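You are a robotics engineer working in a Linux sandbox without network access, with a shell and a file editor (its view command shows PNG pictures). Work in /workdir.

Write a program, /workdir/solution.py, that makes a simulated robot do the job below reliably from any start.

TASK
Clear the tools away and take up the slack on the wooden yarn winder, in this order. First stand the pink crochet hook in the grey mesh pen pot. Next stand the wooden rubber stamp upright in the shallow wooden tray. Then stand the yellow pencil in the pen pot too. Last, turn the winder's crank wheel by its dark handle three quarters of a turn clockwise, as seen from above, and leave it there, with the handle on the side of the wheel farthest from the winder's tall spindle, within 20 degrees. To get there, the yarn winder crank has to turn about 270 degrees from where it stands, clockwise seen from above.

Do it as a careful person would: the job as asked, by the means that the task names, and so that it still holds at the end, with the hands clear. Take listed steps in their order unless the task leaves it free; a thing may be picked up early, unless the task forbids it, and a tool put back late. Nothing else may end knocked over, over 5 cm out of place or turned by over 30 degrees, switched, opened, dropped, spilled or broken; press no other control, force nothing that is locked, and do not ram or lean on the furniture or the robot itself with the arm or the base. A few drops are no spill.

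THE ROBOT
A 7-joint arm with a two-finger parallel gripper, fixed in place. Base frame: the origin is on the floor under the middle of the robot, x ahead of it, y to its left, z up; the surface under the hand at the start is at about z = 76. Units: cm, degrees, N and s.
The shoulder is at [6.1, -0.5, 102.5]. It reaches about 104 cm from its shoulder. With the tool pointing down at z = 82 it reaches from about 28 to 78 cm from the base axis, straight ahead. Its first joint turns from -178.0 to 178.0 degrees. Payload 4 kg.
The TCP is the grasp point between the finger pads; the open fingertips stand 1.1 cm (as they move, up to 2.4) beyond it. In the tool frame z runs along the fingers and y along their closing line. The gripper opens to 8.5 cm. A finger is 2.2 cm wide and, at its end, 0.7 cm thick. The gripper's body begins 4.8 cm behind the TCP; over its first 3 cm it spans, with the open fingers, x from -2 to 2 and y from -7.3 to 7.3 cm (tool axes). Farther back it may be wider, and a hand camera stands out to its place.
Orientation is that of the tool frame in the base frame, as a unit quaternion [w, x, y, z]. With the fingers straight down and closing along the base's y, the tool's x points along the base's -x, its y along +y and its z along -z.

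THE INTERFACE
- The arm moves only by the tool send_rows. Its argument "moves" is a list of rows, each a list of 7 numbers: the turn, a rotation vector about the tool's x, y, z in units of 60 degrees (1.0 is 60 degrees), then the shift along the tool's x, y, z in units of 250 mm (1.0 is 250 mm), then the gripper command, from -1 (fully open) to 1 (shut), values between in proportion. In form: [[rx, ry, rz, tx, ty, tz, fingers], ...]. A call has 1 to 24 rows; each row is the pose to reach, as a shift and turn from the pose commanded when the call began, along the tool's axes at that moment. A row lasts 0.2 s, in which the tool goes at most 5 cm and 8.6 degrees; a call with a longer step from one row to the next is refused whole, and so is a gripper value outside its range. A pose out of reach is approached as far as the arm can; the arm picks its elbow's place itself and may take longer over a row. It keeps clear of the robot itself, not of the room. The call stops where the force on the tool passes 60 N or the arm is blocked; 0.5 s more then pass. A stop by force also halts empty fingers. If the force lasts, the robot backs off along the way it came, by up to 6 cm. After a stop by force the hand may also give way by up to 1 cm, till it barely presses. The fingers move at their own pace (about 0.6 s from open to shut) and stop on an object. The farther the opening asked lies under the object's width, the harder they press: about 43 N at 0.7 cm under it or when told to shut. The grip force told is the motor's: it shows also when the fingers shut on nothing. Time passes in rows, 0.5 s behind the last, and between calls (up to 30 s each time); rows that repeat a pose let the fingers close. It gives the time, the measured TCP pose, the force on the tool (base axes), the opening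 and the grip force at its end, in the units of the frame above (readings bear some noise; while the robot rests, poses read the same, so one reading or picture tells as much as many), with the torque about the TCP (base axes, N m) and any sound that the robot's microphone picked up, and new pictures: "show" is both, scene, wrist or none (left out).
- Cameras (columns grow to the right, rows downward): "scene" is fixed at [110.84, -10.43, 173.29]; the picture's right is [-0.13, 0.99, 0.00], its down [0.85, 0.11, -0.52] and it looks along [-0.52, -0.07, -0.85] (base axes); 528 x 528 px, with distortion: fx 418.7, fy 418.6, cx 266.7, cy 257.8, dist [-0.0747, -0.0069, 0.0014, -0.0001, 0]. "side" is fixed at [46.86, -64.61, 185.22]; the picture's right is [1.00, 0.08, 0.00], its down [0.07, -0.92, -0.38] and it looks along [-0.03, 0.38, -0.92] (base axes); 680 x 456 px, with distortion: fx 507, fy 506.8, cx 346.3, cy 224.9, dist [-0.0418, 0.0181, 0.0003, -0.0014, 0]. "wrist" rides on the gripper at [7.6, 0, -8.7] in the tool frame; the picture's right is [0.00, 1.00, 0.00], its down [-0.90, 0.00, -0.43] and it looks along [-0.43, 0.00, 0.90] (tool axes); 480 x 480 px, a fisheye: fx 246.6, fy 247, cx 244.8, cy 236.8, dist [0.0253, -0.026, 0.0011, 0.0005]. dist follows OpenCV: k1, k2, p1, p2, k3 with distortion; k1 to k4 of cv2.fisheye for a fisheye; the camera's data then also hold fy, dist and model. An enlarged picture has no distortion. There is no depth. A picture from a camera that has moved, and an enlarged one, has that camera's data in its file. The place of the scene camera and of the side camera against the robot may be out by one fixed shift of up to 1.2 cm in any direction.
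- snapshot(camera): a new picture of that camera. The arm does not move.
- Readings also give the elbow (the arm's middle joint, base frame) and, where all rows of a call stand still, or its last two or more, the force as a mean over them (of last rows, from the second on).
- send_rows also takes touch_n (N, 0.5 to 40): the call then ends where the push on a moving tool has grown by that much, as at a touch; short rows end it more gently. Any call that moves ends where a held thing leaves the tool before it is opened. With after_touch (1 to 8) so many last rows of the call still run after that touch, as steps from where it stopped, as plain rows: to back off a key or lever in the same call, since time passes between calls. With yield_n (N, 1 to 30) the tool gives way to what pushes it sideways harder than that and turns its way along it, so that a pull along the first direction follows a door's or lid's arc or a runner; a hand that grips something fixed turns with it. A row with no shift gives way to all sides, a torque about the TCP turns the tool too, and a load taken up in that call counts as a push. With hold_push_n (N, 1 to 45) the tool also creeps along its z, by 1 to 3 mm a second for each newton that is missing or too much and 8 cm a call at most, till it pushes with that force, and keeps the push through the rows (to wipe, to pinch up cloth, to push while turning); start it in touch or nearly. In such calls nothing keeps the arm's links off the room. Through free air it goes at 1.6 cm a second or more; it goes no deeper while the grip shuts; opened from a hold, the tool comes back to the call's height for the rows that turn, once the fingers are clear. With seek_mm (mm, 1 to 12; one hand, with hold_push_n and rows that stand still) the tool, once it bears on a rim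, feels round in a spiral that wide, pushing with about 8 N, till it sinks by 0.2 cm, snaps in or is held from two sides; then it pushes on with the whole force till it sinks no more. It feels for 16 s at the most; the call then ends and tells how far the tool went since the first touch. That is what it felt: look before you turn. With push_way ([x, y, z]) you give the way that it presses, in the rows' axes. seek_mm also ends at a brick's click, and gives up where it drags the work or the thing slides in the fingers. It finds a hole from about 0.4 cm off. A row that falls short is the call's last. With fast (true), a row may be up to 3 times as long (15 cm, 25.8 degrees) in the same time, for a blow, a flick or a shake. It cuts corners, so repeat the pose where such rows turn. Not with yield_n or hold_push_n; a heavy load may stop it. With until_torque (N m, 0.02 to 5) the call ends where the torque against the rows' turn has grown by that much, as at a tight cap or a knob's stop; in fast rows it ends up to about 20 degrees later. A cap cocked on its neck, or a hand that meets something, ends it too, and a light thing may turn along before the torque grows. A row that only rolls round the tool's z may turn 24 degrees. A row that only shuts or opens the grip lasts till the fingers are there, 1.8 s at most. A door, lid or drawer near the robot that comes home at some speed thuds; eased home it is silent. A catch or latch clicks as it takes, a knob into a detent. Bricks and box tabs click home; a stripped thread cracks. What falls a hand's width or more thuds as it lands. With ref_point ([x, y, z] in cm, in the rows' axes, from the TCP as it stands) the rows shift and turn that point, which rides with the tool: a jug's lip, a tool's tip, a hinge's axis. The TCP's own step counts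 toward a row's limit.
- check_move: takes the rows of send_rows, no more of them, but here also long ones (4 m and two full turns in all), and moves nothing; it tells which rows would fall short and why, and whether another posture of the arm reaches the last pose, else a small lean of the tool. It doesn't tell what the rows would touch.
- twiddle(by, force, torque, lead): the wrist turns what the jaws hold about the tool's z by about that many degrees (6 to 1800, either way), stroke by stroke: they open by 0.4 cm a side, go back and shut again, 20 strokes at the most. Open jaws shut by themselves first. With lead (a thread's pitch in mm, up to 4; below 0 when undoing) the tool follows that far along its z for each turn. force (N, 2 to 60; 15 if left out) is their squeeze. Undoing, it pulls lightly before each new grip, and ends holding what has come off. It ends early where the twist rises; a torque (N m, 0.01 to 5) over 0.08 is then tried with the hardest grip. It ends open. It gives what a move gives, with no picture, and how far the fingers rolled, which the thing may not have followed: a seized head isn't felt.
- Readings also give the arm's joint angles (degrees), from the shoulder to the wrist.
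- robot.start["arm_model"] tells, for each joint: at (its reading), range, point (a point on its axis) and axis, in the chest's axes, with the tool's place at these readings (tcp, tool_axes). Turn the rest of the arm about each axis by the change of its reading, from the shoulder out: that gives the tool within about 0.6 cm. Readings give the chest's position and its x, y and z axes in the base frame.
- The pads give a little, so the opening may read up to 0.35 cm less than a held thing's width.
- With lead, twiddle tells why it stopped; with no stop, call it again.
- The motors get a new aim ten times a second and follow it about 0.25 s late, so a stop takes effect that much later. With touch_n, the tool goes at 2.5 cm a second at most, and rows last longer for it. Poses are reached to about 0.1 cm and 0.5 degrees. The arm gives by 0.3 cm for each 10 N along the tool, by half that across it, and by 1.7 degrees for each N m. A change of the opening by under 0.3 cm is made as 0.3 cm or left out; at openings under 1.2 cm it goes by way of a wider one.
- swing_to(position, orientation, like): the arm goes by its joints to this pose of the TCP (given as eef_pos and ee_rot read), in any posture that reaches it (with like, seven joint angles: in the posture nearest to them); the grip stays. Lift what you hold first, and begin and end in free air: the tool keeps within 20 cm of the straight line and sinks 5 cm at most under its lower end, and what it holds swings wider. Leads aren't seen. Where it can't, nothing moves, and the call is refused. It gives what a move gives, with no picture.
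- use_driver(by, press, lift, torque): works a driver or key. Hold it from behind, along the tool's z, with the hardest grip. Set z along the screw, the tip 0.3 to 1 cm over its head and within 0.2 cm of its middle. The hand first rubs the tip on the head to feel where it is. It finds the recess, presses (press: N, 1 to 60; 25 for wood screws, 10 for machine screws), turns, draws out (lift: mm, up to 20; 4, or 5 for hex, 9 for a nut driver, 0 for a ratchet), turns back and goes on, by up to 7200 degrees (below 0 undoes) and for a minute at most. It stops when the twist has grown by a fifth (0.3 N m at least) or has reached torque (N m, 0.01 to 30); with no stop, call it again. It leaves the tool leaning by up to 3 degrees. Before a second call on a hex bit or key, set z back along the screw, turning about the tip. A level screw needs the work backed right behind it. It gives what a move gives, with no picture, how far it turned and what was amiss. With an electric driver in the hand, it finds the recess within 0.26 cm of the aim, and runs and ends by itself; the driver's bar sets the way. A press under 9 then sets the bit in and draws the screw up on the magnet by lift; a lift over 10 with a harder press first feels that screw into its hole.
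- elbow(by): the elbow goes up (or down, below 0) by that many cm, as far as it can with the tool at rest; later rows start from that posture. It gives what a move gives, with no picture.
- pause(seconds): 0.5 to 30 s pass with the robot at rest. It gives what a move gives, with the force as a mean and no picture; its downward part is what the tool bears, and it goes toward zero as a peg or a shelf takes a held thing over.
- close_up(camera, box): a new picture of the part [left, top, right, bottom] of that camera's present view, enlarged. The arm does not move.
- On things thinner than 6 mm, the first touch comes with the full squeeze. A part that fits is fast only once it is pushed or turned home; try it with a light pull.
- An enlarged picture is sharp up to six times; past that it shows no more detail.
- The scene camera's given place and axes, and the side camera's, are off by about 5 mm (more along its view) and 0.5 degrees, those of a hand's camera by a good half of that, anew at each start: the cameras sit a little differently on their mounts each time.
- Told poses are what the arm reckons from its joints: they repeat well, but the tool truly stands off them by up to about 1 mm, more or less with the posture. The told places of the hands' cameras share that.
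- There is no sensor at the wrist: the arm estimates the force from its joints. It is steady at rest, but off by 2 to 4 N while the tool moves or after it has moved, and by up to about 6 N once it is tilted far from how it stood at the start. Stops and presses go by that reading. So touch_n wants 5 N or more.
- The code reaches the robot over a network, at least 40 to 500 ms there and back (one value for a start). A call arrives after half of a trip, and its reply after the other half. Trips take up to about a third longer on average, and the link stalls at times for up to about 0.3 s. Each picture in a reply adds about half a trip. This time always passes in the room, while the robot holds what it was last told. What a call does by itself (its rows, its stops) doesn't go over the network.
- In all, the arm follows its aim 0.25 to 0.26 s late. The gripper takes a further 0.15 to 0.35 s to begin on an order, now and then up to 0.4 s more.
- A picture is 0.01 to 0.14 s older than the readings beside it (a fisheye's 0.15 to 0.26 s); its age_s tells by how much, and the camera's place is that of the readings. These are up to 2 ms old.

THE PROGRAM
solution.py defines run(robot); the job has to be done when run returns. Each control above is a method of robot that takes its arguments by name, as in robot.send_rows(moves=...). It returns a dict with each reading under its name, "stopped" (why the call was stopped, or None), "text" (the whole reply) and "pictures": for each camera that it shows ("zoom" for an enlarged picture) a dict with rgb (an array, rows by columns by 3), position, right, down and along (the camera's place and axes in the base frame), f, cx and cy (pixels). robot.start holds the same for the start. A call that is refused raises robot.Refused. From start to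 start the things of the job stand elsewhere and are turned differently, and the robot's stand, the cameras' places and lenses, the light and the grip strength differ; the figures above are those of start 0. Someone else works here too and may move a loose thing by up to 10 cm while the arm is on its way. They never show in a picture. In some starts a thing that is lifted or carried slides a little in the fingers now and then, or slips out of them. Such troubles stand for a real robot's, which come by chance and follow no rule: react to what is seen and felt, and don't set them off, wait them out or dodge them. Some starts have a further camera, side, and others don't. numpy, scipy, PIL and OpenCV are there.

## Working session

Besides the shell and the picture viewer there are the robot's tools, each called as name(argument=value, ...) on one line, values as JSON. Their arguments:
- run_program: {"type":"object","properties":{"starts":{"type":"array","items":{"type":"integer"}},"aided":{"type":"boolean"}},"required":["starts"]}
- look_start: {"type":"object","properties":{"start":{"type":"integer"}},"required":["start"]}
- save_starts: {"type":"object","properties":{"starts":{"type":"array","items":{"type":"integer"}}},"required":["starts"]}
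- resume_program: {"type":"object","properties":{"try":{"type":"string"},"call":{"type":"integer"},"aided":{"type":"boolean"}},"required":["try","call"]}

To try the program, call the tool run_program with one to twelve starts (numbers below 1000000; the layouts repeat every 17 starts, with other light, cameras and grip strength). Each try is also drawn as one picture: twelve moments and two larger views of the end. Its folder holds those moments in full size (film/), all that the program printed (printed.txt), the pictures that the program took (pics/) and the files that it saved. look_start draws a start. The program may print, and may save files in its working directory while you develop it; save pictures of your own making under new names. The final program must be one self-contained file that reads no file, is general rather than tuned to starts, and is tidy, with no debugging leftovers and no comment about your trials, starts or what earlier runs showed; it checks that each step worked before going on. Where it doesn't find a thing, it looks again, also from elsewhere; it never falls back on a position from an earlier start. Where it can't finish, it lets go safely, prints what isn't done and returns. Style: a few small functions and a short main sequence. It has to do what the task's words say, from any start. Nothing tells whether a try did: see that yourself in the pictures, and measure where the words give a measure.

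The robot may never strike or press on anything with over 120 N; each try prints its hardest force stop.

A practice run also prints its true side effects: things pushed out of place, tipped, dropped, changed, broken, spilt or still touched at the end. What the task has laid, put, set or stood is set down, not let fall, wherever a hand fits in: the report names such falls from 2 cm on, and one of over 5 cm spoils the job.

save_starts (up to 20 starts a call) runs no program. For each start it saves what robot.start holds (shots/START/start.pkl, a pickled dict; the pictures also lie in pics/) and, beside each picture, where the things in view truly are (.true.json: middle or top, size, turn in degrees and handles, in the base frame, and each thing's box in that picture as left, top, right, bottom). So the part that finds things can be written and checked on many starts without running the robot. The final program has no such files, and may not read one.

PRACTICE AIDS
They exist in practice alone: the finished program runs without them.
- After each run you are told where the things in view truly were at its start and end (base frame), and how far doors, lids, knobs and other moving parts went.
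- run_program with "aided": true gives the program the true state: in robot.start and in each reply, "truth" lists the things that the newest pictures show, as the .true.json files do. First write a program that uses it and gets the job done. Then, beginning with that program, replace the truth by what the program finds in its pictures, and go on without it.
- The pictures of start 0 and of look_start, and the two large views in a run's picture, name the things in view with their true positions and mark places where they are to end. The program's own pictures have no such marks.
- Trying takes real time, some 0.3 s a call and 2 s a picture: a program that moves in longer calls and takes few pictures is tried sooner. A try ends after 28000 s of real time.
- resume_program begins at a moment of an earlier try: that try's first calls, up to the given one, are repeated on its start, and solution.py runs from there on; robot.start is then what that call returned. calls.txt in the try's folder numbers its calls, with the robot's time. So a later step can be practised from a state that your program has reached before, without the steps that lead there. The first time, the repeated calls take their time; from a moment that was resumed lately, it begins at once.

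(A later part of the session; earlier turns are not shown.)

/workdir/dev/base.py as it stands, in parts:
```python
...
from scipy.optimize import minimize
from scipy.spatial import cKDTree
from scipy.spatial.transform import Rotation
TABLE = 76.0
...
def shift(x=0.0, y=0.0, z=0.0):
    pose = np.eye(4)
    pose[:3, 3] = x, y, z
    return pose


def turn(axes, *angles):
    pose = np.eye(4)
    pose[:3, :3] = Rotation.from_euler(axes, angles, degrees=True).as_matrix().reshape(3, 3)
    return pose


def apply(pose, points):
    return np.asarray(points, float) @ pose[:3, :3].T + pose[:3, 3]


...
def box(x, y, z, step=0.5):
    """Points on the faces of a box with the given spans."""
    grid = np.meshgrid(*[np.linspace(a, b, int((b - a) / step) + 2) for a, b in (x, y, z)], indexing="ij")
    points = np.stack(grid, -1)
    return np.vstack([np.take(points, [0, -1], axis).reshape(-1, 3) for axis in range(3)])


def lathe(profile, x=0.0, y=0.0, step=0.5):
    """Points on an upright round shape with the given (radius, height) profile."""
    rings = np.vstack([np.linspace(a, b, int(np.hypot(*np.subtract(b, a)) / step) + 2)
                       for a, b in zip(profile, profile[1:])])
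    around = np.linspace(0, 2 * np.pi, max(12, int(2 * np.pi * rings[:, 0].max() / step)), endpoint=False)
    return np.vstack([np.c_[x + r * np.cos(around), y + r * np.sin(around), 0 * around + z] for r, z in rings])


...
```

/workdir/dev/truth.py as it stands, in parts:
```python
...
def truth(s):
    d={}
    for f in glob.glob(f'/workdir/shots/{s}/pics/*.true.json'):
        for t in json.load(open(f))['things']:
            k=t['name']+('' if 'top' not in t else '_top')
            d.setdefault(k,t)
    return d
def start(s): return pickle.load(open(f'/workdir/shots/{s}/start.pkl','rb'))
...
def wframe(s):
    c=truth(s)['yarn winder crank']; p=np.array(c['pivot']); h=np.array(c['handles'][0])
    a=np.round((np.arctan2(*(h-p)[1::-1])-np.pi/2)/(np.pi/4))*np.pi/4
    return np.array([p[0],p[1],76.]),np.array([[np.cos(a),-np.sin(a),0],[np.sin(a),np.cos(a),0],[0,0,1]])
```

View /workdir/dev/a.png

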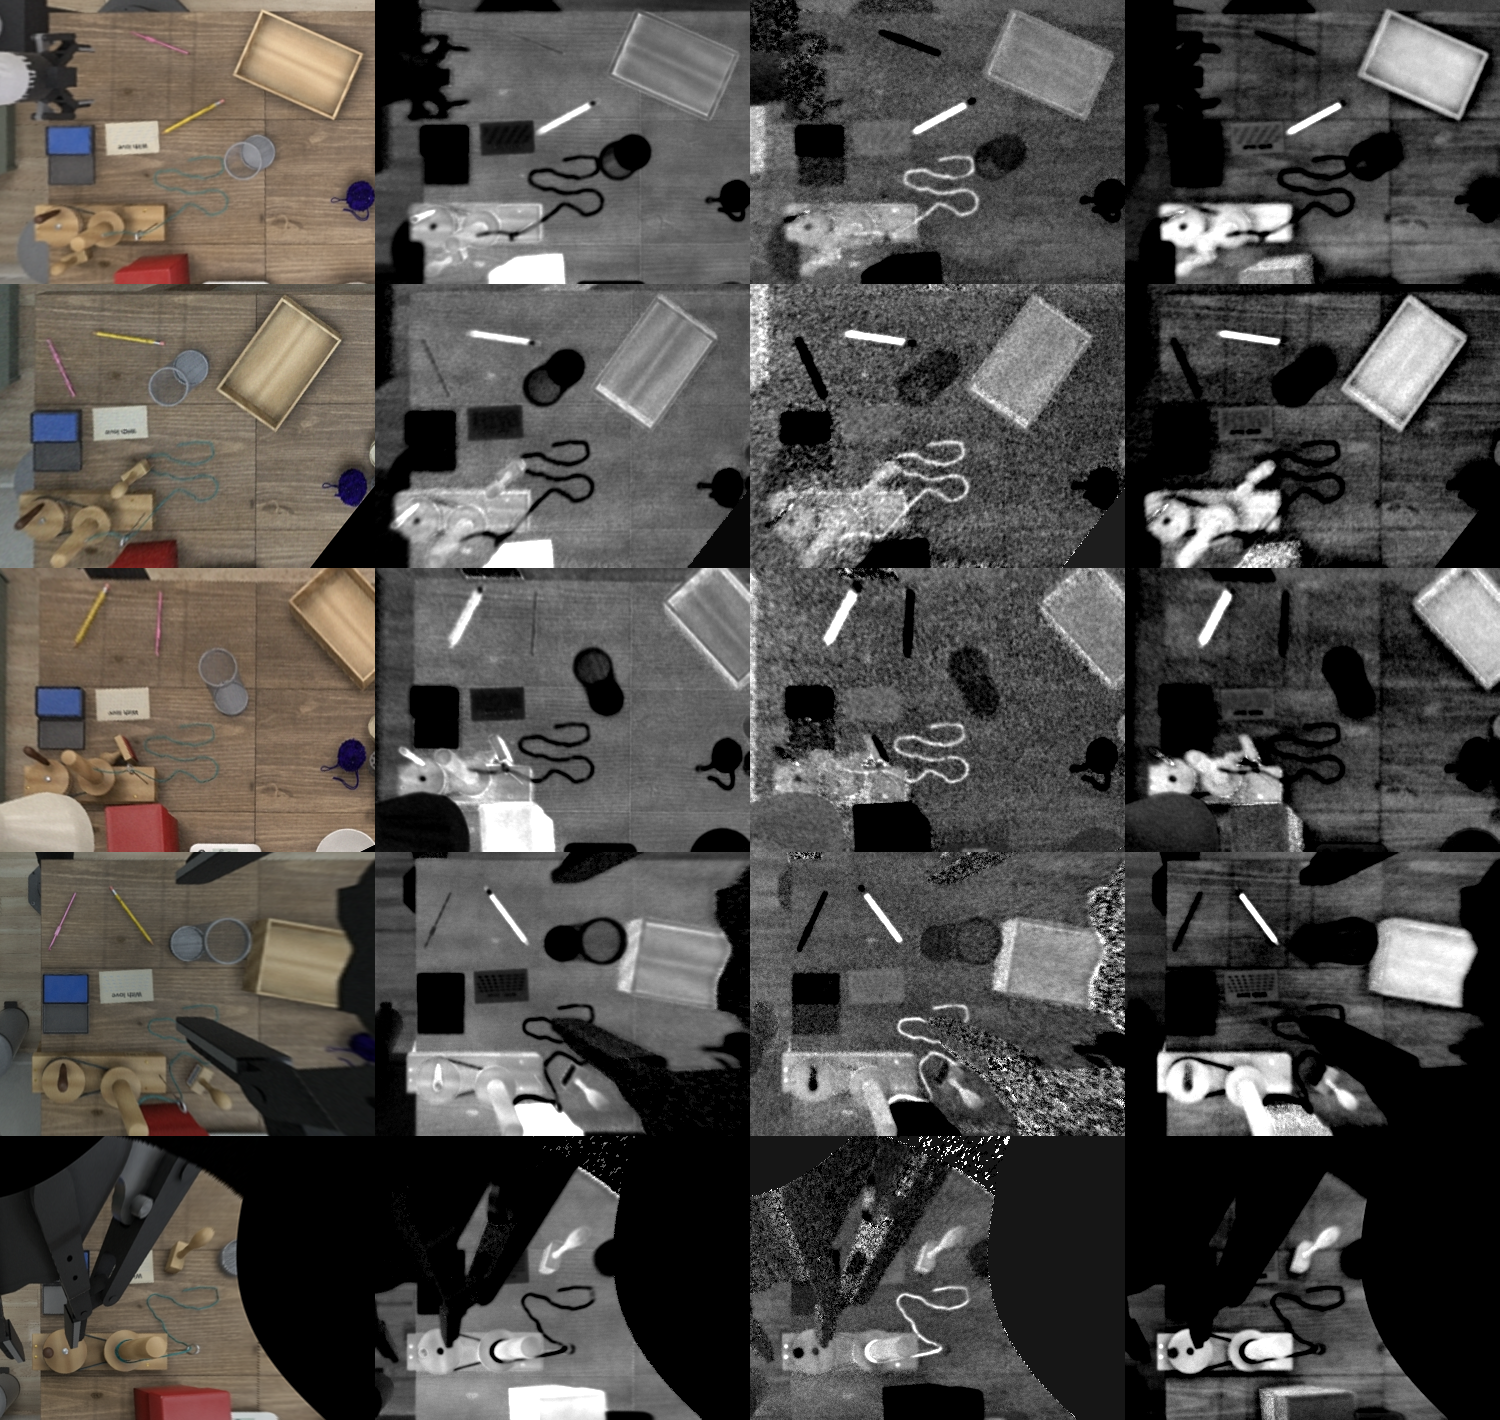

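```bash
cd /workdir; cat > dev/see.py <<'E'


# ---------------------------------------------------------------- the things

def rod(first, last, radius):
    """Points on a round stick along x."""
    return apply(turn("Y", 90), lathe([(radius, first), (radius, last)]))


def turned(pose, step, period=360):
    """The pose at each `step` of a turn about the vertical."""
    return [turn("Z", yaw) @ pose for yaw in range(0, period, step)]


class Thing:
    """A thing's look: convex parts in its `colour`, convex `other` parts, and the ways it may rest on the table."""

    def __init__(self, name, colour, parts, other, rests, cell, least):
        self.name, self.colour, self.rests, self.cell, self.least = name, colour, rests, cell, least
        self.points = np.vstack(parts + other)
        self.parts, self.other = [[part[ConvexHull(part).vertices] for part in group] for group in (parts, other)]
        self.radius = np.linalg.norm(self.points, axis=1).max()


STAMP_BALL = lathe([(1.4 * np.sin(a), 2.35 - 1.45 * np.cos(a)) for a in np.linspace(0.4, np.pi, 7)])
HOOK = Thing("crochet hook", "pink", [rod(-7.5, 7.5, 0.3)], [], turned(shift(z=0.3), 4, 180), 0.15, 0.3)
PENCIL = Thing("pencil", "yellow", [rod(-6.8, 6.8, 0.4)], [rod(-8.6, 8.6, 0.4)],
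               turned(shift(z=0.4), 4, 180), 0.15, 0.3)
STAMP = Thing("rubber stamp", "wood",
              [box((-3, 3), (-1.4, 1.4), (-3.4, -1.7)), lathe([(0.7, -1.7), (0.7, 1.2)]), STAMP_BALL],
              [box((-2.9, 2.9), (-1.3, 1.3), (-3.8, -3.4))],
              turned(shift(z=3.8), 15, 180) + turned(shift(z=1.4) @ turn("X", 90), 15), 0.15, 0.4)
POT = Thing("pen pot", "grey",
            [lathe([(0, 0), (4, 0), (4, 0.8)])]
            + [apply(pose, box((3.6, 3.95), (-0.7, 0.7), (9.3, 9.8))) for pose in turned(np.eye(4), 20)],
            [lathe([(4, 0), (4, 9.8)])], [np.eye(4)], 0.15, 0.4)
TRAY = Thing("tray", "wood", [box((-13, 13), (-8.5, 8.5), (0, 3))], [], turned(np.eye(4), 6, 180), 0.3, 0.4)
WINDER = Thing("yarn winder", "wood",
               [box((-6.7, 23.3), (-4, 4), (0, 1.6)), lathe([(4.6, 2.2), (4.6, 3.4), (0, 3.4)]),
                lathe([(4.2, 3.3), (4.2, 3.8), (0, 3.8)], x=12), lathe([(1.9, 3.8), (1.5, 12.5), (0, 12.5)], x=12)],
               [lathe([(0.2, 1.6), (0.2, 7.4), (0.8, 8.2), (0, 9)], x=22)], turned(np.eye(4), 6), 0.25, 0.4)
HANDLE = Thing("crank handle", "dark", [lathe([(0.6, 3.4), (0.97, 8.2), (0.6, 9), (0, 9.2)])], [],
               [np.eye(4)], 0.08, 0.4)


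# ---------------------------------------------------------------- seeing

def project(picture, points):
    axes = np.array([picture["right"], picture["down"], picture["along"]])
    x, y, z = np.moveaxis((points - picture["position"]) @ axes.T, -1, 0)
    across = np.hypot(x, y) + 1e-9
    angle = np.minimum(np.arctan2(across, z), 1.3)
    k = picture["dist"]
    if picture["model"] == "fisheye":
        radius = angle * np.polyval([k[3], k[2], k[1], k[0], 1], angle ** 2)
    else:
        radius = np.tan(angle) * np.polyval([k[4], k[1], k[0], 1], np.minimum(np.tan(angle) ** 2, 1))
    return np.float32([picture["cx"] + picture["f"] * radius * x / across,
                       picture["cy"] + picture["fy"] * radius * y / across])


def tones(picture, xs, ys):
    """Lightness, warmth (red over blue) and rosiness (lack of green) on a grid on the table, as logarithms."""
    x, y = np.meshgrid(xs, ys)
    rgb = cv2.remap(picture["rgb"], *project(picture, np.dstack([x, y, 0 * x + TABLE])), cv2.INTER_LINEAR)
    red, green, blue = np.moveaxis(np.log(rgb.astype(np.float32) + 4), -1, 0)
    return np.dstack([(red + green + blue) / 3, red - blue, (red + blue) / 2 - green])


def ramp(values, none, full):
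    return np.clip((values - none) / (full - none), 0, 1)


def colours(picture, xs, ys):
    """How much each spot of a grid on the table shows each colour, judged against the table's own brown."""
    around = np.arange(-50, 50, 1.0)
    sample = tones(picture, xs.mean() + around, ys.mean() + around).reshape(-1, 3)
    brown = sample[(sample[:, 0] > 4) & (np.abs(sample[:, 1] - 0.4) < 0.3) & (np.abs(sample[:, 2]) < 0.08)]
    if len(brown) < 100:
        brown = sample
    table = np.median(brown[brown[:, 1] >= np.percentile(brown[:, 1], 40)], axis=0)
    light, warm, rosy = np.moveaxis(tones(picture, xs, ys) - table, -1, 0)
    lit = ramp(light, -0.9, -0.6)
    return {"pink": ramp(rosy, 0.04, 0.22) * ramp(warm, 0.45, 0.25) * lit,
            "yellow": ramp(rosy, -0.07, -0.2) * ramp(warm, -0.3, -0.15) * lit,
            "wood": ramp(warm + 0.35 * light - rosy, 0.06, 0.2) * ramp(np.abs(rosy), 0.2, 0.14) * lit,
            "grey": ramp(warm, -0.12, -0.3) * ramp(np.abs(rosy - 0.02), 0.1, 0.06) * ramp(light, 0.75, 0.55) * lit,
            "dark": ramp(light - 3 * rosy, -0.05, -0.45) * ramp(warm, -0.25, -0.1),
            "hidden": ramp(light, -0.5, -0.7) * ramp(warm, -0.1, -0.2)}


class View:
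    """A picture laid flat on the table around a spot, for matching one thing's outline against its colour."""

    def __init__(self, picture, thing, centre, reach, cell, covers=()):
        self.thing, self.eye, self.cell = thing, np.asarray(picture["position"]), cell
        steps = np.arange(-reach, reach, cell)
        self.corner = np.asarray(centre[:2]) - reach
        found = colours(picture, centre[0] + steps, centre[1] + steps)
        self.colour, self.seen = found[thing.colour], 1 - found["hidden"]
        for cover, pose in covers:
            outline = self.draw([self.flatten(pose, part) for part in cover.parts], self.seen.shape)
            self.seen = self.seen * (1 - cv2.dilate(outline, disc(0.3 / cell)))
        self.colour, self.seen = np.float32(self.colour * self.seen), np.float32(self.seen)

    def flatten(self, pose, points):
        """The cells of the view in which the points appear."""
        points = apply(pose, points)
        spread = (self.eye[2] - TABLE) / np.maximum(self.eye[2] - points[:, 2:], 3)
        return (self.eye[:2] + (points[:, :2] - self.eye[:2]) * spread - self.corner) / self.cell

    @staticmethod
    def draw(outlines, shape):
        mask = np.zeros(shape, np.uint8)
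        for outline in outlines:
            cv2.fillConvexPoly(mask, cv2.convexHull(np.int32(outline * 16)), 255, cv2.LINE_AA, 4)
        return np.float32(mask) / 255

    def match(self, pose, slack=0):
        """The best score within `slack` cells of the pose, and the pose moved there."""
        outlines = [self.flatten(pose, part) for part in self.thing.parts + self.thing.other]
        border = 5
        low = np.floor(np.vstack(outlines).min(axis=0)).astype(int) - border
        size = np.ceil(np.vstack(outlines).max(axis=0)).astype(int) + border - low
        if size.max() > 2 * len(self.seen):
            return 0.0, pose
        count = len(self.thing.parts)
        inside = self.draw([outline - low for outline in outlines[:count]], size[::-1])
        whole = np.maximum(inside, self.draw([outline - low for outline in outlines[count:]], size[::-1]))
        ring = cv2.dilate(whole, disc(border - 1)) - whole
        colour, seen = [cv2.warpAffine(image, np.c_[np.eye(2), slack - low], tuple((size + 2 * slack).tolist()),
                                       flags=cv2.INTER_NEAREST) for image in (self.colour, self.seen)]
        (on, on_seen), (off, off_seen) = [[cv2.matchTemplate(image, mask / mask.sum(), cv2.TM_CCORR)
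                                           for image in (colour, seen)] for mask in (inside, ring)]
        score = on / (0.2 + 0.8 * on_seen) - (off + 0.4 * (1 - off_seen) ** 2) / (0.2 + 0.8 * off_seen)
        row, column = np.unravel_index(score.argmax(), score.shape)
        return float(score.max()), shift((column - slack) * self.cell, (row - slack) * self.cell) @ pose

    def refine(self, pose):
        def moved(change):
            return shift(*pose[:3, 3]) @ shift(*change[:2]) @ turn("Z", 5 * change[2]) @ shift(*-pose[:3, 3]) @ pose

        pose = self.match(pose, 6)[1]
        best = minimize(lambda change: -self.match(moved(change))[0], np.zeros(3), method="Nelder-Mead",
                        options={"initial_simplex": np.vstack([np.zeros(3), 0.4 * np.eye(3)]), "xatol": 0.02})
        return -best.fun, moved(best.x)


def disc(radius):
    return cv2.getStructuringElement(cv2.MORPH_ELLIPSE, (2 * round(radius) + 1,) * 2)


def search(picture, thing, centre, reach, covers=()):
    """Where the thing may be within `reach` of `centre`, as (score, pose), best first."""
    height = picture["position"][2] - TABLE
    view = View(picture, thing, centre, reach + 2 * thing.radius, thing.cell * (2 if height > 60 else 1), covers)
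    tiles = int(np.ceil(reach / max(height / 10, thing.radius / 2)))
    offsets = (np.arange(tiles) * 2 + 1 - tiles) * reach / tiles
    window = int(2 * (reach / tiles + thing.radius) / view.cell)
    amount = cv2.boxFilter(np.float32(view.colour > 0.5), -1, (window, window), normalize=False) * view.cell ** 2
    found = []
    for x, y in itertools.product(centre[0] + offsets, centre[1] + offsets):
        column, row = np.int32(([x, y] - view.corner) / view.cell)
        if amount[row, column] > thing.radius / 5:
            found += [view.match(shift(x, y, TABLE) @ rest, int(reach / tiles / view.cell) + 2) for rest in thing.rests]
    found.sort(key=lambda match: -match[0])
    return sorted((view.refine(pose) for _, pose in found[:6]), key=lambda match: -match[0])
E
sed -i 's/from scipy.spatial import cKDTree/from scipy.spatial import ConvexHull, cKDTree/' dev/base.py
cat > dev/lib.py <<'E'
exec(open('/workdir/dev/base.py').read()+open('/workdir/dev/see.py').read())
E
cat > dev/t_see.py <<'E'
import sys,os,time; sys.path.insert(0,'dev')
from lib import *; from truth import *
from multiprocessing import Pool
cv2.setNumThreads(1)
def one(s):
    T=truth(s); o,R=wframe(s); pics=start(s)['pictures']; out=[]
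    true={HOOK:T['crochet hook']['centre'],PENCIL:T['pencil']['centre'],POT:T['pot_top']['top'],TRAY:T['wooden tray_top']['top'],WINDER:o,STAMP:T['rubber stamp']['centre']}
    for c in sys.argv[1].split(','):
        line=f'{s:5d} {c:5s}'; covers=[]; t0=time.time()
        for th,p in true.items():
            f=search(pics[c],th,(20,0),90,covers if th is STAMP else ())
            if not f: line+='  none'; continue
            e=[np.hypot(*(m[1][:2,3]-p[:2])) for m in f]
            other=max([m[0] for m in f if np.hypot(*(m[1][:2,3]-f[0][1][:2,3]))>5]+[0])
            line+=f' |{th.name[-6:]} {f[0][0]:.2f} {other:.2f} {e[0]:4.1f}'+('!' if e[0]>3 else ' ')
            if th in(TRAY,WINDER): covers.append((th,f[0][1]))
        out.append(line+f' {time.time()-t0:.0f}s')
    return '\n'.join(out)
with Pool(2) as P:
    for l in P.imap(one,eval(sys.argv[2])): print(l,flush=True)
E
OMP_NUM_THREADS=1 OPENBLAS_NUM_THREADS=1 timeout 550 python3 dev/t_see.py scene "range(17)"
```

```text
    0 scene |t hook 0.74 0.00  2.3  |pencil 0.84 0.00  1.6  |en pot 0.81 0.53  1.6  |tray 0.79 0.00  1.8  |winder 0.67 0.63  2.0  | stamp 0.71 0.00  1.9  12s
    1 scene |t hook 0.79 0.00  0.6  |pencil 0.82 0.00  1.4  |en pot 0.86 0.57  0.5  |tray 0.83 0.00  0.4  |winder 0.76 0.74  1.0  | stamp 0.69 0.00  0.9  12s
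    2 scene |t hook 0.77 0.00  1.4  |pencil 0.82 0.00  0.6  |en pot 0.82 0.42  0.9  |tray 0.81 0.00  1.1  |winder 0.73 0.69  1.6  | stamp 0.78 0.00  1.4  13s
    3 scene |t hook 0.78 0.00  0.2  |pencil 0.68 0.00  0.7  |en pot 0.86 0.54  0.4  |tray 0.74 0.00  0.5  |winder 0.70 0.66  0.8  | stamp 0.77 0.00  0.7  11s
    4 scene |t hook 0.79 0.00  0.3  |pencil 0.85 0.00  0.3  |en pot 0.83 0.48  0.5  |tray 0.78 0.00  0.7  |winder 0.72 0.70  0.7  | stamp 0.62 0.00  0.6  11s
    5 scene |t hook 0.79 0.00  1.2  |pencil 0.82 0.00  1.3  |en pot 0.77 0.42  1.2  |tray 0.84 0.00  1.0  |winder 0.58 0.52  1.3  | stamp 0.62 0.00  0.9  13s
    6 scene |t hook 0.74 0.00  0.8  |pencil 0.79 0.00  0.9  |en pot 0.71 0.37  0.6  |tray 0.71 0.00  0.5  |winder 0.63 0.56  0.6  | stamp 0.60 0.00  0.1  12s
    7 scene |t hook 0.76 0.00  1.6  |pencil 0.83 0.38  1.9  |en pot 0.86 0.43  1.4  |tray 0.87 0.00  1.4  |winder 0.66 0.51  2.4  | stamp 0.70 0.00  2.2  14s
    8 scene |t hook 0.72 0.00  1.3  |pencil 0.72 0.00  1.6  |en pot 0.56 0.46  1.3  |tray 0.71 0.00  1.8  |winder 0.65 0.64  1.8  | stamp 0.52 0.00  1.3  10s
    9 scene |t hook 0.79 0.00  1.4  |pencil 0.84 0.00  1.9  |en pot 0.72 0.47  1.6  |tray 0.81 0.00  1.6  |winder 0.68 0.54  1.5  | stamp 0.70 0.00  1.5  13s
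   10 scene |t hook 0.79 0.00  1.3  |pencil 0.64 0.00  0.8  |en pot 0.67 0.41  1.3  |tray 0.82 0.00  1.3  |winder 0.73 0.71  1.3  | stamp 0.73 0.00  1.3  11s
   11 scene |t hook 0.75 0.00  1.7  |pencil 0.69 0.00  1.5  |en pot 0.80 0.49  1.4  |tray 0.77 0.00  1.4  |winder 0.74 0.72  1.6  | stamp 0.73 0.00  1.5  13s
   12 scene |t hook 0.79 0.00  0.5  |pencil 0.79 0.00  0.9  |en pot 0.85 0.47  0.3  |tray 0.81 0.00  0.2  |winder 0.65 0.51  0.5  | stamp 0.68 0.00  0.8  15s
   13 scene |t hook 0.75 0.00  1.0  |pencil 0.78 0.00  0.4  |en pot 0.76 0.38  0.6  |tray 0.81 0.00  0.4  |winder 0.69 0.61  0.5  | stamp 0.58 0.00  3.0  13s
   14 scene |t hook 0.77 0.00  1.1  |pencil 0.74 0.00  1.8  |en pot 0.71 0.41  1.3  |tray 0.82 0.00  1.6  |winder 0.61 0.55  1.4  | stamp 0.52 0.00  1.0  13s
   15 scene |t hook 0.76 0.00  1.2  |pencil 0.76 0.00  1.4  |en pot 0.77 0.44  1.1  |tray 0.88 0.00  2.0  |winder 0.65 0.58  0.6  | stamp 0.73 0.00  1.4  13s
   16 scene |t hook 0.71 0.00  1.2  |pencil 0.73 0.00  1.4  |en pot 0.84 0.38  0.9  |tray 0.85 0.00  0.8  |winder 0.68 0.60  0.8  | stamp 0.71 0.00  0.8  16s
```

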